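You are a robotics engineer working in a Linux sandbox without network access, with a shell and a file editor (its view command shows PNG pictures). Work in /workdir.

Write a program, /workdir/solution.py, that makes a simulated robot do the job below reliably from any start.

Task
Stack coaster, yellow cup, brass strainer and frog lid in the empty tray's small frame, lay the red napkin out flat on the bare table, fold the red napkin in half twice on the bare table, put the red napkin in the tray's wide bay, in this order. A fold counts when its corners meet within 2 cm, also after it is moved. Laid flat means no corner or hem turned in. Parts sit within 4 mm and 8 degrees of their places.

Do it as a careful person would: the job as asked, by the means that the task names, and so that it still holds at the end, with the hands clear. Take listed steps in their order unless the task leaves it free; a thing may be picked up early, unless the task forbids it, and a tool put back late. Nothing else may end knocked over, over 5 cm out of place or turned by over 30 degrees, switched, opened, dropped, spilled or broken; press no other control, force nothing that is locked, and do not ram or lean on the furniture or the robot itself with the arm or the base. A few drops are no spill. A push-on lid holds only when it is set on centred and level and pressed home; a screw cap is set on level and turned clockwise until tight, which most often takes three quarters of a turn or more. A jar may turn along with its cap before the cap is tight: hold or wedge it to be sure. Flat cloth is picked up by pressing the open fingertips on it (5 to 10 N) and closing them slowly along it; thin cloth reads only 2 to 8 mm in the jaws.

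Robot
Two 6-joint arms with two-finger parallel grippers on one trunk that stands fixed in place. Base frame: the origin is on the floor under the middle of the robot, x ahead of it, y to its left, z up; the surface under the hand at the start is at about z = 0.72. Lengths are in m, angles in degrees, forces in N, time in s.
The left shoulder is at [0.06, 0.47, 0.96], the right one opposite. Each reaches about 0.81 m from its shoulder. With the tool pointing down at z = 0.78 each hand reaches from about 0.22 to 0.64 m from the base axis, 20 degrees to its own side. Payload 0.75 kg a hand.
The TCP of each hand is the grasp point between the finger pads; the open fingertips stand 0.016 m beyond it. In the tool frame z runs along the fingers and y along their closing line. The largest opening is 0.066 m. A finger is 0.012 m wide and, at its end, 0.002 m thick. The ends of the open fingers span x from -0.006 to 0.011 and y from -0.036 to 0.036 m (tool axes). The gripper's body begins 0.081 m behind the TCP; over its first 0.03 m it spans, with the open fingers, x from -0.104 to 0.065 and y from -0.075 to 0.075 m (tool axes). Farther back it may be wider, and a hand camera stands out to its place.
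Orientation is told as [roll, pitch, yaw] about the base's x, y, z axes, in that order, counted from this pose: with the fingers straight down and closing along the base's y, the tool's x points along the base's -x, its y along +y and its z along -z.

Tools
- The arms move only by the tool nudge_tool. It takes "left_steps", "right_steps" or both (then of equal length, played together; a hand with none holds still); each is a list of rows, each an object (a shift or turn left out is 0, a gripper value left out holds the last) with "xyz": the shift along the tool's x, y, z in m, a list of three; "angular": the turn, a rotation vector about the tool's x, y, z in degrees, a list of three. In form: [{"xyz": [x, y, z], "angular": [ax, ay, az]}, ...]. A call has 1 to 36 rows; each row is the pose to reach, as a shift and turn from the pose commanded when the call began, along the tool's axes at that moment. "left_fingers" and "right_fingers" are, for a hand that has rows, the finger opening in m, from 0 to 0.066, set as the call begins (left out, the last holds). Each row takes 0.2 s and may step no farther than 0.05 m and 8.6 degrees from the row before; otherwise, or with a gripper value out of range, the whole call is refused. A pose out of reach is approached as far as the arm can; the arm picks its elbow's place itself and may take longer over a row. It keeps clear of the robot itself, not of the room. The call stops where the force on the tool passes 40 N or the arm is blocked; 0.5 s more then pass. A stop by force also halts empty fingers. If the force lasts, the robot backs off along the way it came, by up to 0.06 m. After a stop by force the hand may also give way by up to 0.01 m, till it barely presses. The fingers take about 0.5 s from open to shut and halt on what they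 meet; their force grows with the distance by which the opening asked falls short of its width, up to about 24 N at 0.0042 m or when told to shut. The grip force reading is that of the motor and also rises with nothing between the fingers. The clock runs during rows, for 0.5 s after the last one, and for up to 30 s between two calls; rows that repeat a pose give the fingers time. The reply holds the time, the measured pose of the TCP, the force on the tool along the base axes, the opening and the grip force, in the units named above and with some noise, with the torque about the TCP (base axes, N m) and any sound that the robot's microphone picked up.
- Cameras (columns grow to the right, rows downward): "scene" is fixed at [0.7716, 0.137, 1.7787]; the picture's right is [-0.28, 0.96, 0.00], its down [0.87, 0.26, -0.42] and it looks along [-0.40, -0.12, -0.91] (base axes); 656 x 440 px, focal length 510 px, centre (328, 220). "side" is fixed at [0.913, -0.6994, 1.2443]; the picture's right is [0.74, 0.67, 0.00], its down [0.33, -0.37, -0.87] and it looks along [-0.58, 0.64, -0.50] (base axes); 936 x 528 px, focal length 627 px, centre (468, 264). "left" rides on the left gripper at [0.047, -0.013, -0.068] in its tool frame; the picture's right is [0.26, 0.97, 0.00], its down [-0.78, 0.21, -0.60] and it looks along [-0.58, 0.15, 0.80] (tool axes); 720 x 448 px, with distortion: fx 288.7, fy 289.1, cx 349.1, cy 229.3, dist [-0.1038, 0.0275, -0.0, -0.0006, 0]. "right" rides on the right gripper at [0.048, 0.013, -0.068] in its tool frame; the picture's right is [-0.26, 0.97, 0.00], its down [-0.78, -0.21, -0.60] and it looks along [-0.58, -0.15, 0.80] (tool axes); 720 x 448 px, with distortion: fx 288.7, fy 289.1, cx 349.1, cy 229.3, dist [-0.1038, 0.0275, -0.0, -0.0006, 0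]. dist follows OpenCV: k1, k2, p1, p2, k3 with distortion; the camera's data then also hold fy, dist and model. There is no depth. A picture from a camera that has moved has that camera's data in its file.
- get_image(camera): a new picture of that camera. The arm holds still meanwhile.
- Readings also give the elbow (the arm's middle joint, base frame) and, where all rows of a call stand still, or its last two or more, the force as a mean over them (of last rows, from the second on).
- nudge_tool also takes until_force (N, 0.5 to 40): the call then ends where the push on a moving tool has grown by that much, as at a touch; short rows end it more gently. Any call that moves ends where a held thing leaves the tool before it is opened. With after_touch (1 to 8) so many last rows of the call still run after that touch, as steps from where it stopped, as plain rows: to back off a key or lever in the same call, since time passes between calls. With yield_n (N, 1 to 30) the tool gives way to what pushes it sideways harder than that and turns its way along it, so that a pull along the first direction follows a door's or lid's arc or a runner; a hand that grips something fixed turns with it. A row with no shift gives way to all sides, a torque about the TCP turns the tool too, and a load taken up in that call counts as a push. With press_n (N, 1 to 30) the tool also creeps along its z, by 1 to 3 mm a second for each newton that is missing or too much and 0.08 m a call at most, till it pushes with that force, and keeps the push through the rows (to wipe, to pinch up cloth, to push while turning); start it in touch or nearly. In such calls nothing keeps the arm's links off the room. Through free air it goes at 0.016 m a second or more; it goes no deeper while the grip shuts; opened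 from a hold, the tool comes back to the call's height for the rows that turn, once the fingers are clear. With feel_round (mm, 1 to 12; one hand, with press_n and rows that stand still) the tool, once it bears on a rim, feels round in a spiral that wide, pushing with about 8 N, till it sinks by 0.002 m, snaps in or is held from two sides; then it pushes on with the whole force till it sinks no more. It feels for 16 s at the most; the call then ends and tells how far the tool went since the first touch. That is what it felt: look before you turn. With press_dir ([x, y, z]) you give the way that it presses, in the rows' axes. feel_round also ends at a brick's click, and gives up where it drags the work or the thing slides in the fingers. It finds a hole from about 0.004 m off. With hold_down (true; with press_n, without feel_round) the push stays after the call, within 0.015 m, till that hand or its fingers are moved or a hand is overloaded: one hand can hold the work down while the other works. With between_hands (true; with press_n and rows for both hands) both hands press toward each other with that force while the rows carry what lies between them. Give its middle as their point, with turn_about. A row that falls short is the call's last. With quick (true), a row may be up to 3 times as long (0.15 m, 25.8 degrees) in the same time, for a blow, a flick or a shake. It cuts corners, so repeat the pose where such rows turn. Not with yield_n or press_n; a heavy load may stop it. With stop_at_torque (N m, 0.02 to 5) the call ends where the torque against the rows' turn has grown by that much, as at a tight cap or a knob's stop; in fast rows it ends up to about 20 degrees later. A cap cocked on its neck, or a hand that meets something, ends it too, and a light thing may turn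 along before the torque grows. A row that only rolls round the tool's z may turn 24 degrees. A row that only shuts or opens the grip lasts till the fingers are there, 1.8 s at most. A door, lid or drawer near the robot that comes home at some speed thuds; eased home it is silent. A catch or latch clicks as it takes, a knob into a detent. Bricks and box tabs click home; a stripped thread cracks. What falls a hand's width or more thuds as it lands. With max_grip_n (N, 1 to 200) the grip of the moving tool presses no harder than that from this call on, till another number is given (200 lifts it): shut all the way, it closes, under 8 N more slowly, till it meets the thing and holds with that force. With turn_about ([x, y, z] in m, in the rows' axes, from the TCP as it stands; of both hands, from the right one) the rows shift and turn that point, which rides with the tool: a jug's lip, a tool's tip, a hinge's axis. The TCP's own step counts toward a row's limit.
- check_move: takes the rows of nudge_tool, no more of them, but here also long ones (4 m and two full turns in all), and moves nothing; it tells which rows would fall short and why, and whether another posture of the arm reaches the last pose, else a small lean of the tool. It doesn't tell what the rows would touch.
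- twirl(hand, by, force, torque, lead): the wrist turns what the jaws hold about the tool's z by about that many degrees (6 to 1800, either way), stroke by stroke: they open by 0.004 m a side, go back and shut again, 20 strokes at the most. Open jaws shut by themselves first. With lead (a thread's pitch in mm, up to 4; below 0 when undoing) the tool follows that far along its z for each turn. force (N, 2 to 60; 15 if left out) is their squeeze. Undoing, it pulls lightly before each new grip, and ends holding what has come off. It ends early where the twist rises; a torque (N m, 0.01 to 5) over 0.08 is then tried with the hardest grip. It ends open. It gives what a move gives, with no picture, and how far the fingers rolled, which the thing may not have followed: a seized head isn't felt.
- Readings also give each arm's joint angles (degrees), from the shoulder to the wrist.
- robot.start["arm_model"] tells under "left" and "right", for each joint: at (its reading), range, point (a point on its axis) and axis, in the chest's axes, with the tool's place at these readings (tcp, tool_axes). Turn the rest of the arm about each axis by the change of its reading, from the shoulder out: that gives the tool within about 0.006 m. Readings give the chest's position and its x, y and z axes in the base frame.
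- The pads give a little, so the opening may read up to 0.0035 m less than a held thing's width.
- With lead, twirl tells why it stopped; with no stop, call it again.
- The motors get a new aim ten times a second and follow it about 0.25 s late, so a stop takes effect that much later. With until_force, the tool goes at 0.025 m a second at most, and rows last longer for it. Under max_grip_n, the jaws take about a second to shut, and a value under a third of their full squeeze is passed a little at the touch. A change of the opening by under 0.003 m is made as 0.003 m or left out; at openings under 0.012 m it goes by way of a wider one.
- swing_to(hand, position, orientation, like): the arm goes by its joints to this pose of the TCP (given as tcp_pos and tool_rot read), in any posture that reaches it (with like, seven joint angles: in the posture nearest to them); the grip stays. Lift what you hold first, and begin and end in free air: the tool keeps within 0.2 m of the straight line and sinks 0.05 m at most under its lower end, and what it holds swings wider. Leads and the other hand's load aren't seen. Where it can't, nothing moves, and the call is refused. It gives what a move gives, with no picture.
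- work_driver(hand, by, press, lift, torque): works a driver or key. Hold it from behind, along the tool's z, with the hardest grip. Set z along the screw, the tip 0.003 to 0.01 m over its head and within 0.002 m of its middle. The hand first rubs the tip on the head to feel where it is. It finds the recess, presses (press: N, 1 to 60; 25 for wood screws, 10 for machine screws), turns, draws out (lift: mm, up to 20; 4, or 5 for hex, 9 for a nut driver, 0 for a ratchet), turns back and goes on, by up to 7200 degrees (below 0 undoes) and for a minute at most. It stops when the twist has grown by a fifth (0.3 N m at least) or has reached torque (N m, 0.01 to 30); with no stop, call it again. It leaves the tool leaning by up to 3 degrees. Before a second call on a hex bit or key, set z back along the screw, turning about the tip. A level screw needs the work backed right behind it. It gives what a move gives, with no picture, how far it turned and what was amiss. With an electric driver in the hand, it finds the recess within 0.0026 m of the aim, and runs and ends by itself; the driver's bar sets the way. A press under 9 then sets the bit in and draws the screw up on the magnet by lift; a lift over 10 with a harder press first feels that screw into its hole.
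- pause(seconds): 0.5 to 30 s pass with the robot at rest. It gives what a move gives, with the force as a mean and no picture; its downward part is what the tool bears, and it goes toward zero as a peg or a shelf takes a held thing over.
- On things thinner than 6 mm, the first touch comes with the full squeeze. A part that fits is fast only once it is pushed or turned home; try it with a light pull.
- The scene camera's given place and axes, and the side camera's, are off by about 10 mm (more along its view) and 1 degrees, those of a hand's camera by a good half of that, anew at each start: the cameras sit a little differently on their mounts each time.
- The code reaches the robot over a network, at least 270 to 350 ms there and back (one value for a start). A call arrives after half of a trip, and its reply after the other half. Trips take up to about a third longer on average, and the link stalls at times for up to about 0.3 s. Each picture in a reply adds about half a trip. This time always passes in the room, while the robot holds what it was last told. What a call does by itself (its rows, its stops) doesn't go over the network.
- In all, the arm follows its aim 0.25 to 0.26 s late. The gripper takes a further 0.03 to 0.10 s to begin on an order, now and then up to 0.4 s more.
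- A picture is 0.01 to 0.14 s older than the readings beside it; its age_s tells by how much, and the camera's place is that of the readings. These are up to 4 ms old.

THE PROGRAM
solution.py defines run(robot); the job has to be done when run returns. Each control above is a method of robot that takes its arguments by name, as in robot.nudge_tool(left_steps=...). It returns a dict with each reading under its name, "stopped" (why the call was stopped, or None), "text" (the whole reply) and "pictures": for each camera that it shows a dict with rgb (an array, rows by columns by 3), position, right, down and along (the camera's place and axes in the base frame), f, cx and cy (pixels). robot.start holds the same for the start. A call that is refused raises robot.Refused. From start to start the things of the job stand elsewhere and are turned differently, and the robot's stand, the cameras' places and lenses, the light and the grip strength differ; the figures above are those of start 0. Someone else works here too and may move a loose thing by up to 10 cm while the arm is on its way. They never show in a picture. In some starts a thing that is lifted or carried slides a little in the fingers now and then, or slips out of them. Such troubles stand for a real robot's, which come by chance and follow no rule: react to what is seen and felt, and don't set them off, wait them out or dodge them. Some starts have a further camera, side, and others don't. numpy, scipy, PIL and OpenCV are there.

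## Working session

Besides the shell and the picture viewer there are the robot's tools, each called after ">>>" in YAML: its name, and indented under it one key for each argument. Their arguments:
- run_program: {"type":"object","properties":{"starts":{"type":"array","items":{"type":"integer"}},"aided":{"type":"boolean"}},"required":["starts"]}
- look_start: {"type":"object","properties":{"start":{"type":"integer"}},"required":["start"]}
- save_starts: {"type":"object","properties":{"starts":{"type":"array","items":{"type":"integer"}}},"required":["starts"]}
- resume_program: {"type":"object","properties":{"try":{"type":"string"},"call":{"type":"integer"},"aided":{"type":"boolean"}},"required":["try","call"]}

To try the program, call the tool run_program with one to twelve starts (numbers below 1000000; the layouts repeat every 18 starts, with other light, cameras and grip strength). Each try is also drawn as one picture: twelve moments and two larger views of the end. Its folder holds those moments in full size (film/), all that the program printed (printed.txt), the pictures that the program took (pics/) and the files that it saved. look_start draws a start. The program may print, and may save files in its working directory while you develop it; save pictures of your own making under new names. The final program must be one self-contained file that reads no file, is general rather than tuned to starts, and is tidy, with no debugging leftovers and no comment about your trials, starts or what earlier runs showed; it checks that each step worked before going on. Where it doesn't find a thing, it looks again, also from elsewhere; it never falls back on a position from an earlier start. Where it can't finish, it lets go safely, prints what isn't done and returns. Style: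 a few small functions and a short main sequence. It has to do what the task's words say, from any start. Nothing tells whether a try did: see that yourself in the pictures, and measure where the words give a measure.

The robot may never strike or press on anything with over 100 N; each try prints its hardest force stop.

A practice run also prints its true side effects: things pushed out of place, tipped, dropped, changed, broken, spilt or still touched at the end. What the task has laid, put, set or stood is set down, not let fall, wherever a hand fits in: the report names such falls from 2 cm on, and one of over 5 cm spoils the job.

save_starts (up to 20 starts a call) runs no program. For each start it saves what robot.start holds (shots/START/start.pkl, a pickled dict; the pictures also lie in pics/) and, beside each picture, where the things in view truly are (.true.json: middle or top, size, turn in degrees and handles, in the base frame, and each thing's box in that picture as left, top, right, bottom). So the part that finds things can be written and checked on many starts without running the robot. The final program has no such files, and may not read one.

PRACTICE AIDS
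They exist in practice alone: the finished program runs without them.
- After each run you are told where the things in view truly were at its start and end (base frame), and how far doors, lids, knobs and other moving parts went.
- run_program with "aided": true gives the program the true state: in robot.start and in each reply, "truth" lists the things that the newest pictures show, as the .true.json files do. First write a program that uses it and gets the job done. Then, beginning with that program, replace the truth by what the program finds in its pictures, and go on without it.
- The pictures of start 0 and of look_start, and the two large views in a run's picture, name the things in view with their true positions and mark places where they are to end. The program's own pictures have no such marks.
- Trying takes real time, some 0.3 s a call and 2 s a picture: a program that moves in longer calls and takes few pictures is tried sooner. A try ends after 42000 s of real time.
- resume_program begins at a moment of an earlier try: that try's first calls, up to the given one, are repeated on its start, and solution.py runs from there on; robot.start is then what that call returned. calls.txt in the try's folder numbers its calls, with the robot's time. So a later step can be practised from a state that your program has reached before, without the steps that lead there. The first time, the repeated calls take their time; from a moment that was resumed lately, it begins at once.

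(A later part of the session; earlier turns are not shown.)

View /workdir/tmp/v.png

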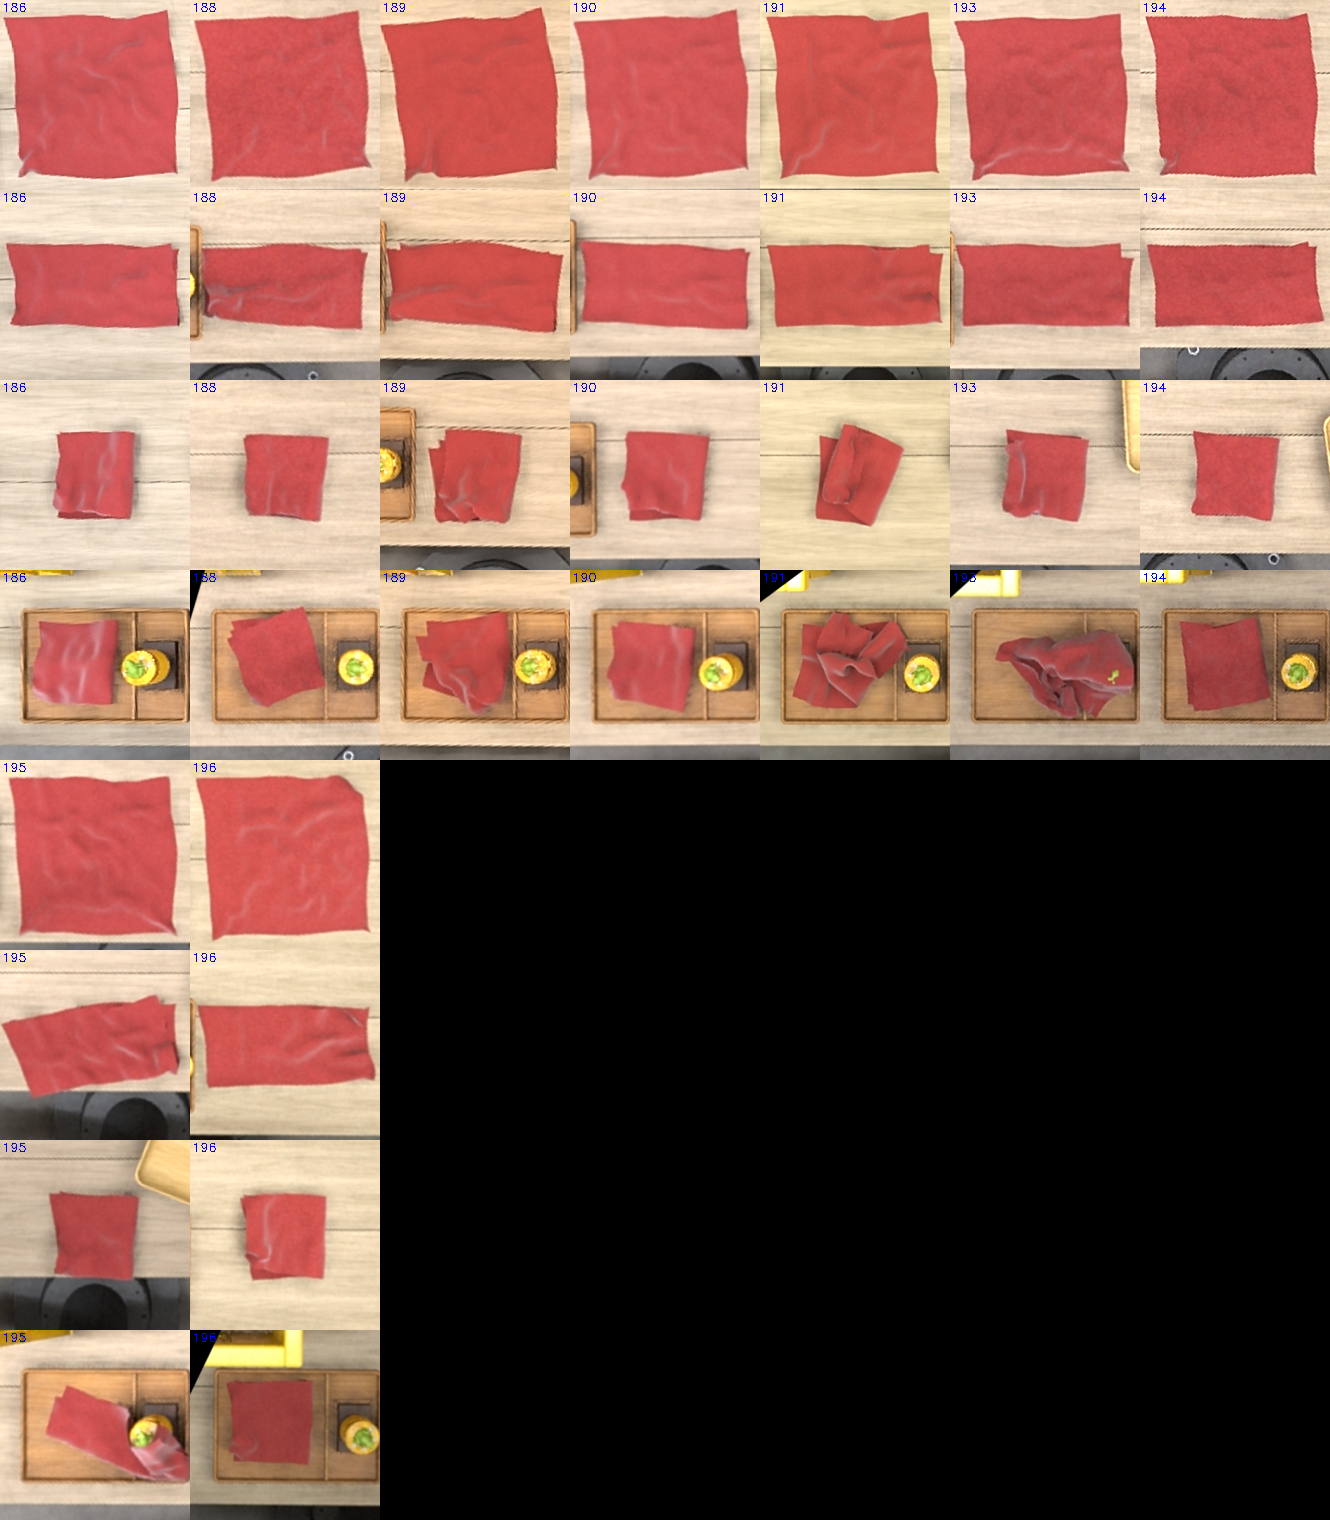

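```bash
cd /workdir; for s in 186 188 189 190 191 193 194 195; do echo == $s; grep -E '^RES +(spread|release|laid|grips|pinch |drawn|hang|down|F1)' runs/217_start$s/dev.txt | cut -c5-170| sed 's/, /,/g'; done
```

```text
== 186
 spread [264. 258. 270. 272.] [387. 365.] [3,8,15,4] (0.92,0.744) 0.121 [0.0019,0.0014]
 release hd-46 t17>132 [10] [15,2,0] [261. 257. 269. 273.] [387. 363.]
laid [1,2,3,0] [266,265,271,273] [370,390] [2,8,4,3] (0.93,0.733)
 grips [15 15] [0,248]
pinch [1.9,1.9] hand [0,4] moved [10,-13,16,-8] now [-121,122,-122,125]
 drawn l [136,10,126]
 drawn r [136,9,127]
 hang T-B [[17,10],[43,6]] y [16,26,-7,-1] x [8,25,-17,26] z [28,29,30,35] [241]
 down [ 0.33  -0.009] [[5,9],[9,12]] [240] ['hd-94 t40>-16','hd-269 t18>46'] [0.0019,0.0018]
F1 True T-B left [5,9,8] right [10,13,7]
== 188
 spread [266. 259. 266. 273.] [388. 364.] [6,25,6,8] (0.9,0.745) 0.121 [0.0017,0.0015]
 release hd-45 t12>145 [16] [18,-3,-18] [259. 249. 267. 274.] [387. 353.]
laid [1,2,3,0] [270,271,264,274] [376,387] [7,4,8,6] (0.94,0.732)
 grips [10 15] [0,246]
pinch [2.0,2.0] hand [1,0] moved [16,-12,6,-14] now [-121,122,-124,120]
 drawn l [137,11,126]
 drawn r [135,11,124]
 hang T-B [[9,13],[43,10]] y [23,36,-9,1] x [0,9,-18,25] z [36,45,31,36] [240]
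 down [0.33  0.027] [[1,6],[5,13]] [240] ['hd-91 t36>-14','hd-268 t35>22'] [0.0018,0.002]
F1 True T-B left [1,0,17] right [7,14,7]
== 189
 spread [259. 256. 271. 271.] [383. 364.] [5,16,7,6] (0.9,0.74) 0.121 [0.0017,0.0015]
 release hd-45 t13>140 [7] [18,-8,-13] [253. 251. 270. 271.] [382. 356.]
laid [1,2,3,0] [266,253,272,271] [370,381] [6,1,6,5] (0.92,0.734)
 grips [ 5 15] [0,245]
pinch [2.1,1.7] hand [1,2] moved [15,-14,15,-13] now [-115,121,-118,126]
 drawn l [135,12,123]
 drawn r [137,13,123]
 hang T-B [[5,25],[1,18]] y [10,35,-13,5] x [11,16,8,9] z [22,49,25,31] [243]
 down [ 0.317 -0.078] [[-11,23],[3,23]] [246] ['hd-90 t36>-10','hd90 t15>66'] [0.0019,0.0017]
F1 True T-B left [-11,21,-7] right [6,24,0]
== 190
 spread [266. 252. 266. 271.] [380. 367.] [8,22,16,1] (0.92,0.744) 0.121 [0.0021,0.0015]
 release hd-45 t14>139 [17] [20,-7,-12] [261. 245. 264. 273.] [379. 359.]
laid [1,2,3,0] [266,268,269,273] [377,384] [3,8,1,8] (0.94,0.73)
 grips [ 5 15] [0,247]
pinch [1.8,1.8] hand [-2,3] moved [9,-15,12,-11] now [-120,122,-126,119]
 drawn l [136,10,125]
 drawn r [136,11,125]
 hang T-B [[15,8],[8,6]] y [17,25,-4,2] x [5,20,-20,-12] z [32,35,27,30] [245]
 down [ 0.317 -0.065] [[4,6],[6,8]] [243] ['hd-92 t36>-10','hd89 t16>67'] [0.0018,0.0018]
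F1 True T-B left [5,7,8] right [6,9,2]
== 191
 spread [258. 259. 262. 269.] [377. 364.] [5,23,22,4] (0.89,0.743) 0.121 [0.002,0.0013]
 release hd-45 t16>137 [11] [18,7,-16] [252. 252. 261. 269.] [378. 352.]
laid [1,2,3,0] [267,263,269,269] [368,387] [13,8,4,5] (0.92,0.738)
 grips [-10  15] [0,245]
pinch [2.6,1.8] hand [0,1] moved [11,-13,11,-11] now [-120,122,-120,126]
 drawn l [136,10,126]
 drawn r [136,9,126]
 hang T-B [[18,13],[26,21]] y [-1,12,-15,6] x [-1,17,-12,14] z [28,29,37,30] [259]
 down [0.33 0.12] [[3,17],[15,25]] [258] ['hd-91 t38>16','hd89 t40>25'] [0.0022,0.002]
F1 True T-B left [3,17,0] right [15,25,4]
== 193
 spread [255. 267. 261. 278.] [385. 366.] [2,22,10,1] (0.9,0.742) 0.121 [0.0018,0.0015]
 release hd-45 t16>135 [7] [20,6,-17] [248. 258. 261. 278.] [383. 356.]
laid [1,2,3,0] [267,261,264,278] [373,384] [6,5,1,2] (0.93,0.732)
 grips [ 5 15] [0,244]
pinch [1.8,1.5] hand [1,2] moved [14,-13,12,-8] now [-119,120,-117,128]
 drawn l [136,10,125]
 drawn r [135,8,127]
 hang T-B [[18,19],[15,21]] y [8,27,-17,4] x [-5,13,3,18] z [27,29,35,25] [249]
 down [0.33 0.12] [[3,22],[28,23]] [246] ['hd-92 t17>-6','hd89 t39>26'] [0.0018,0.0011]
F1 True T-B left [3,22,0] right [25,22,-3]
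== 194
 spread [265. 255. 265. 269.] [384. 362.] [3,12,19,1] (0.92,0.739) 0.121 [0.0018,0.0012]
 release hd-44 t15>136 [8] [17,1,-7] [261. 249. 264. 270.] [382. 356.]
laid [1,2,3,0] [266,261,271,270] [365,389] [1,9,1,3] (0.93,0.733)
 grips [15 15] [0,246]
pinch [1.8,1.6] hand [0,2] moved [11,-14,14,-15] now [-118,123,-119,122]
 drawn l [135,11,124]
 drawn r [136,14,122]
 hang T-B [[21,18],[29,5]] y [9,27,-8,-3] x [-8,13,-23,6] z [30,27,35,36] [239]
 down [0.305 0.106] [[13,11],[8,16]] [240] ['hd-90 t15>-74','hd89 t32>32'] [0.0016,0.0016]
F1 True T-B left [13,12,5] right [7,16,0]
== 195
 spread [264. 254. 259. 268.] [380. 359.] [5,16,27,8] (0.87,0.747) 0.121 [0.0018,0.0018]
 release hd-44 t14>139 [8] [23,-6,-11] [260. 248. 258. 268.] [380. 351.]
laid [1,2,3,0] [266,265,266,268] [367,386] [5,10,8,5] (0.91,0.732)
 grips [-10  15] [0,243]
pinch [1.8,1.8] hand [1,0] moved [10,-13,24,-15] now [-122,120,-107,120]
 drawn l [135,11,124]
 drawn r [135,13,122]
 hang T-B [[14,12],[19,32]] y [-5,7,-29,3] x [4,18,2,21] z [32,34,49,33] [253]
 down [0.328 0.077] [[0,16],[21,32]] [253] ['hd-90 t37>16','hd-269 t39>26'] [0.0015,0.0018]
F1 True T-B left [-6,14,2] right [17,33,7]
```

```bash
cd /workdir; for s in 189 191; do echo == $s; grep -E '^RES +(end|crease|pinched|slide|sight|taken|far|off|F2)' runs/217_start$s/dev.txt | sed '/^RES F2/q' | cut -c5-200 | sed 's/, /,/g'; done;  for s in 193 195; do echo == $s; grep -E '^RES +(end|crease|pinched|slide|sight|taken|carry up|F2)' runs/217_start$s/dev.txt | sed -n '/^RES F2/,$p' | head -20| cut -c5-200 | sed 's/, /,/g'; done
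```

```text
== 189
end 1 [420,-218] 87 [[273,-12,11],[293,0,4],[23,-13,7],[-2,-9,7]]
 crease [-6,126]
 pinched 0.0082 hd-93 t47>-86 [13,111,6] moved [[-7,9,1],[-2,1,1]]
 sight ([-8,-4],[[21,9,6],[2,-2,6]])
 slide hd-47 t56>92 [94,51,-41] [-6,99,17] [[14,18,3],[-5,4,7]]
 slide hd-47 t55>92 [100,49,-41] [26,102,6] [[9,25,2],[-11,10,8]]
 slide hd-4 t53>93 [85,48,-55] [28,20,3] [[34,9,7],[15,-17,20]]
 taken True [0.0072,0.0017] [[-8,2,0],[-33,5,-24]] [29,20,96,33]
 sight ([-35,6],[[5,0,10],[-12,16,4]])
 far [427,41] c [[-5,0,10],[12,16,4],[-208,5,75],[-226,-13,96]] tips [[-212,102,77],[-208,13,73]] ['hd-38 t41>-41','hd-0 t44>75'] [0.0023,0.0017]
 sight ([0,-42],[[9,38,11]])
 far [469,41] c [[-9,38,11],[10,51,4],[-89,55,75],[-110,38,96]] tips [[-79,146,90],[-90,62,74]] ['hd6 t31>-34','hd0 t28>68'] [0.0023,0.0017]
 sight ([-1,40],[[6,-1,11],[-12,12,4]])
 far [429,42] c [[-6,-1,11],[12,12,4],[-38,35,7],[-50,-51,56]] tips [[-28,68,39],[-46,-25,26]] ['hd42 t32>-36','hd0 t17>55'] [0.0023,0.0017]
 far [429,42] c [[-6,-2,10],[12,12,4],[-42,38,5],[-44,-13,39]] tips [[-23,105,17],[-48,12,9]] ['hd50 t30>-36','hd-0 t15>47'] [0.0023,0.0017]
 off [424,45] [[7,-9,10],[-7,9,4],[-33,-45,4],[21,-38,34]] tip [-3,-55,9]
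 off [424,47] [[7,-9,8],[-7,9,4],[-34,-45,3],[23,-21,4]] tip [1,-12,18]
F2 True 3D 61 xy 61 [[10,8,8],[-4,25,4],[-31,-29,3],[26,-5,4]]
== 191
end 1 [439,-28] 90 [[276,-13,2],[293,-16,2],[23,-19,5],[-2,-4,1]]
 crease [-12,114]
 pinched 0.0024 hd-90 t21>-73 [8,109,7] moved [[-2,2,0],[-3,3,0]]
 sight ([-11,-15],[[31,-1,5],[5,11,1]])
 slide hd-21 t51>111 [73,50,-5] [-8,102,16] [[26,4,5],[0,15,1]]
 slide hd-21 t52>111 [73,48,-1] [27,102,7] [[24,5,5],[-1,17,1]]
 slide hd0 t44>98 [61,41,-4] [27,19,2] [[31,2,12],[8,14,27]]
 taken True [0.002,0.0018] [[-1,3,-7],[15,1,-28]] [28,19,105,15]
 sight ([-31,-26],[[6,3,2],[-10,-2,2]])
 far [477,109] c [[-6,3,2],[10,-2,2],[-205,44,79],[-221,63,91]] tips [[-204,143,66],[-205,44,72]] ['hd-35 t32>-34','hd0 t45>76'] [0.002,0.0018]
 sight False
 far [477,109] c [[-6,3,2],[11,-2,3],[-83,18,98],[-94,38,114]] tips [[-81,117,98],[-84,17,91]] ['hd6 t33>-36','hd0 t28>69'] [0.002,0.0018]
 sight ([-6,-4],[[12,7,2],[-5,2,3]])
 far [481,115] c [[-12,7,2],[5,2,3],[-32,19,37],[-45,42,47]] tips [[-32,117,38],[-34,17,31]] ['hd40 t32>-25','hd6 t31>45'] [0.002,0.0018]
 sight ([0,4],[[11,2,2],[-6,-2,3]])
 far [477,115] c [[-11,2,2],[6,-2,3],[-78,11,74],[-90,32,88]] tips [[-71,112,74],[-79,11,67]] ['hd14 t32>-34','hd-0 t26>67'] [0.002,0.0018]
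 sight ([16,-45],[[-9,47,1]])
 far [522,99] c [[9,47,1],[26,44,3],[-65,61,107],[-79,81,121]] tips [[-63,162,97],[-66,61,100]] ['hd5 t32>-35','hd0 t29>68'] [0.002,0.0018]
 sight False
 far [522,99] c [[16,46,2],[34,45,3],[-29,16,38],[-43,39,45]] tips [[-26,113,36],[-30,13,32]] ['hd38 t36>-23','hd8 t37>43'] [0.002,0.0018]
 far [522,99] c [[17,47,1],[36,46,3],[-26,16,19],[-41,40,25]] tips [[-20,114,18],[-27,14,14]] ['hd38 t36>-17','hd8 t39>45'] [0.002,0.0018]
 off [474,129] [[0,-10,2],[0,10,3],[29,-60,13],[14,-80,19]] tip [37,-58,13]
 off [483,142] [[-3,-9,2],[3,9,3],[6,-61,18],[3,-80,13]] tip [28,-33,21]
F2 False 3D 88 xy 88 [[-7,24,2],[-2,42,3],[10,-20,19],[0,-46,11]]
== 193
F2 True 3D 41 xy 32 [[7,-12,1],[11,6,2],[-6,-5,15],[-13,13,27]]
end -1 [474,81] -99 [[12,-1,1],[-7,-2,2],[7,13,15],[-10,22,27]]
 crease [-1,139]
 pinched 0.0077 hd81 t22>64 [31,126,4] moved [[-1,1,0],[-1,1,0],[-5,5,7],[3,5,8]]
 sight ([-10,0],[[21,1,1],[3,1,2],[11,15,17],[-1,24,27]])
 slide hd38 t53>-88 [97,41,-31] [-10,109,16] [[21,1,1],[3,1,2],[4,15,15],[-12,24,20]]
 slide hd38 t52>-88 [100,36,-28] [32,109,5] [[21,1,1],[3,1,2],[2,15,15],[-14,25,20]]
 slide hd-8 t58>-87 [95,41,-52] [35,28,3] [[30,-16,1],[12,-19,1],[10,10,26],[-1,19,30]]
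 taken True [0.0022,0.0068] [[-42,20,7],[-49,30,-8],[-18,-1,-25],[-14,-4,-37]] [36,28,98,36]
end -1 [485,76] -102 [[12,-1,1],[-7,-2,3],[-9,37,10],[-18,38,11]]
 crease [-9,153]
 pinched 0.0081 hd78 t22>62 [21,146,4] moved [[0,0,0],[1,0,-1],[-3,2,-4],[-3,6,-5]]
 sight ([-8,-3],[[21,1,1],[3,-1,2],[-3,39,8],[-15,46,5]])
 slide hd14 t58>-104 [81,54,-36] [-9,128,17] [[21,1,1],[3,-1,2],[-8,40,7],[-20,49,7]]
 slide hd16 t58>-105 [84,52,-33] [34,129,6] [[21,1,1],[3,-1,2],[-15,45,6],[-27,54,8]]
 slide hd-11 t58>-90 [88,44,-46] [35,29,3] [[25,-6,1],[7,-10,1],[2,36,37],[-13,45,39]]
 taken True [0.0013,0.0024] [[-34,22,0],[-40,32,-15],[8,2,-45],[15,4,-60]] [36,29,119,33]
 carry up 0.0013 hd-12 t30>-12 [5,-357,186] [[7,15,209],[4,34,210],[12,2,-45],[22,6,-55]]
== 195
F2 True 3D 25 xy 25 [[6,-3,2],[2,14,4],[1,-11,4],[-9,0,7]]
end -1 [438,46] -95 [[10,-8,2],[-6,-3,4],[19,-4,4],[9,7,7]]
 crease [2,130]
 pinched 0.0075 hd86 t23>71 [28,127,3] moved [[5,12,0],[3,11,-1],[5,14,0],[1,15,-3]]
 sight ([-3,-1],[[21,1,2],[3,5,3],[30,7,4],[15,18,5]])
 slide hd21 t59>-100 [95,49,-34] [-8,106,23] [[21,0,3],[3,4,4],[29,7,4],[10,24,3]]
 slide hd25 t60>-102 [96,48,-28] [33,107,5] [[21,0,3],[3,4,4],[29,8,4],[12,26,4]]
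 slide hd-5 t57>-101 [82,48,-30] [37,28,3] [[25,-6,3],[6,-2,4],[42,-5,3],[21,13,17]]
 taken True [0.002,0.0075] [[-34,20,-13],[-29,30,-29],[-29,5,-4],[-7,-3,-24]] [38,28,99,32]
end -1 [433,42] -102 [[14,-11,2],[-6,-5,4],[30,-11,4],[11,10,5]]
 crease [8,128]
 pinched 0.0088 hd78 t22>62 [43,122,3] moved [[-1,6,1],[-1,6,0],[-2,10,0],[-4,14,-2]]
 sight ([-7,-6],[[21,0,3],[2,7,4],[35,4,4],[16,27,4]])
 slide hd34 t58>-104 [88,52,-18] [-8,106,19] [[21,0,3],[2,7,4],[35,4,4],[16,27,3]]
 slide hd34 t58>-104 [90,49,-16] [32,107,7] [[21,0,3],[2,7,4],[35,4,4],[15,27,3]]
 slide hd-11 t57>-90 [98,40,-48] [34,27,4] [[21,0,3],[2,7,4],[37,1,3],[18,19,16]]
 taken True [0.002,0.0083] [[-29,22,-5],[-26,31,-23],[-24,2,3],[-8,-2,-19]] [35,27,101,25]
 carry up 0.002 hd-12 t30>-11 [-93,-343,186] [[13,18,203],[18,37,199],[-26,2,1],[-10,-1,-19]]
```

```bash
cd /workdir; python3 tmp/ov.py 217 '187 192 197 189 193' '2 3 4 5' 300
```

```text
(no output)
```

View /workdir/tmp/v.png

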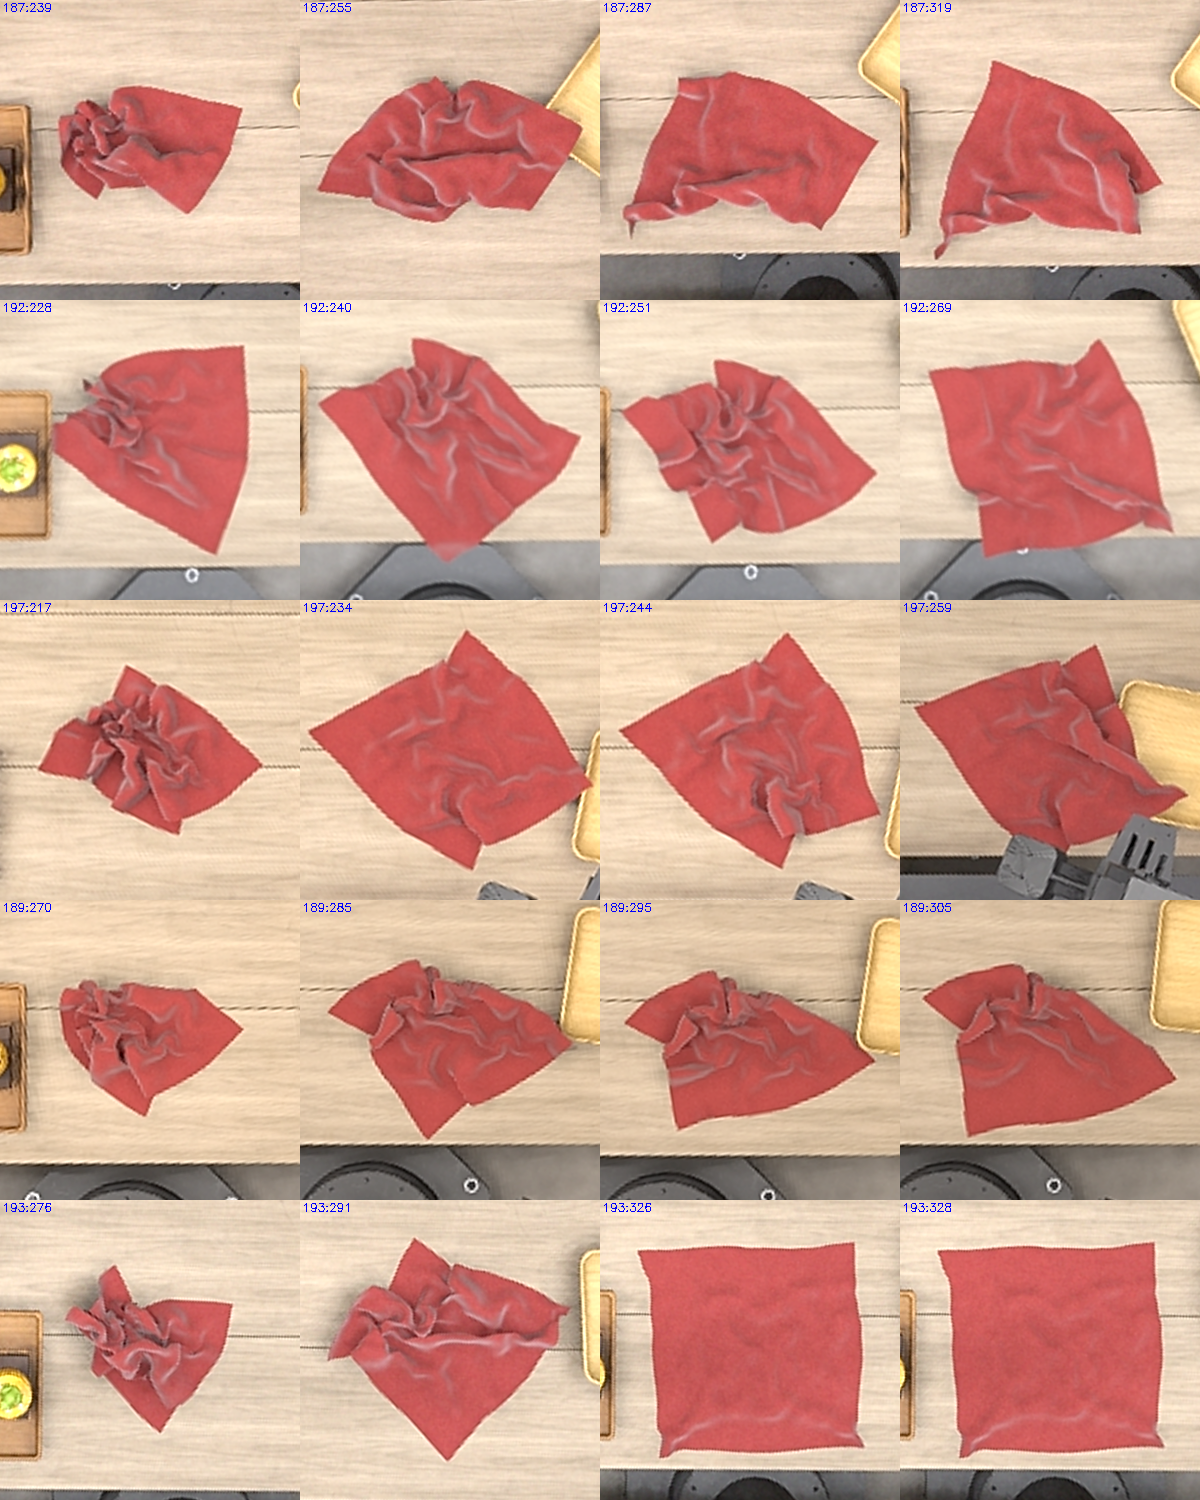

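```bash
cd /workdir; python3 tmp/ev.py 217 '189 191 190 194' far '0 1 2' right 0 3
```

```text
(no output)
```

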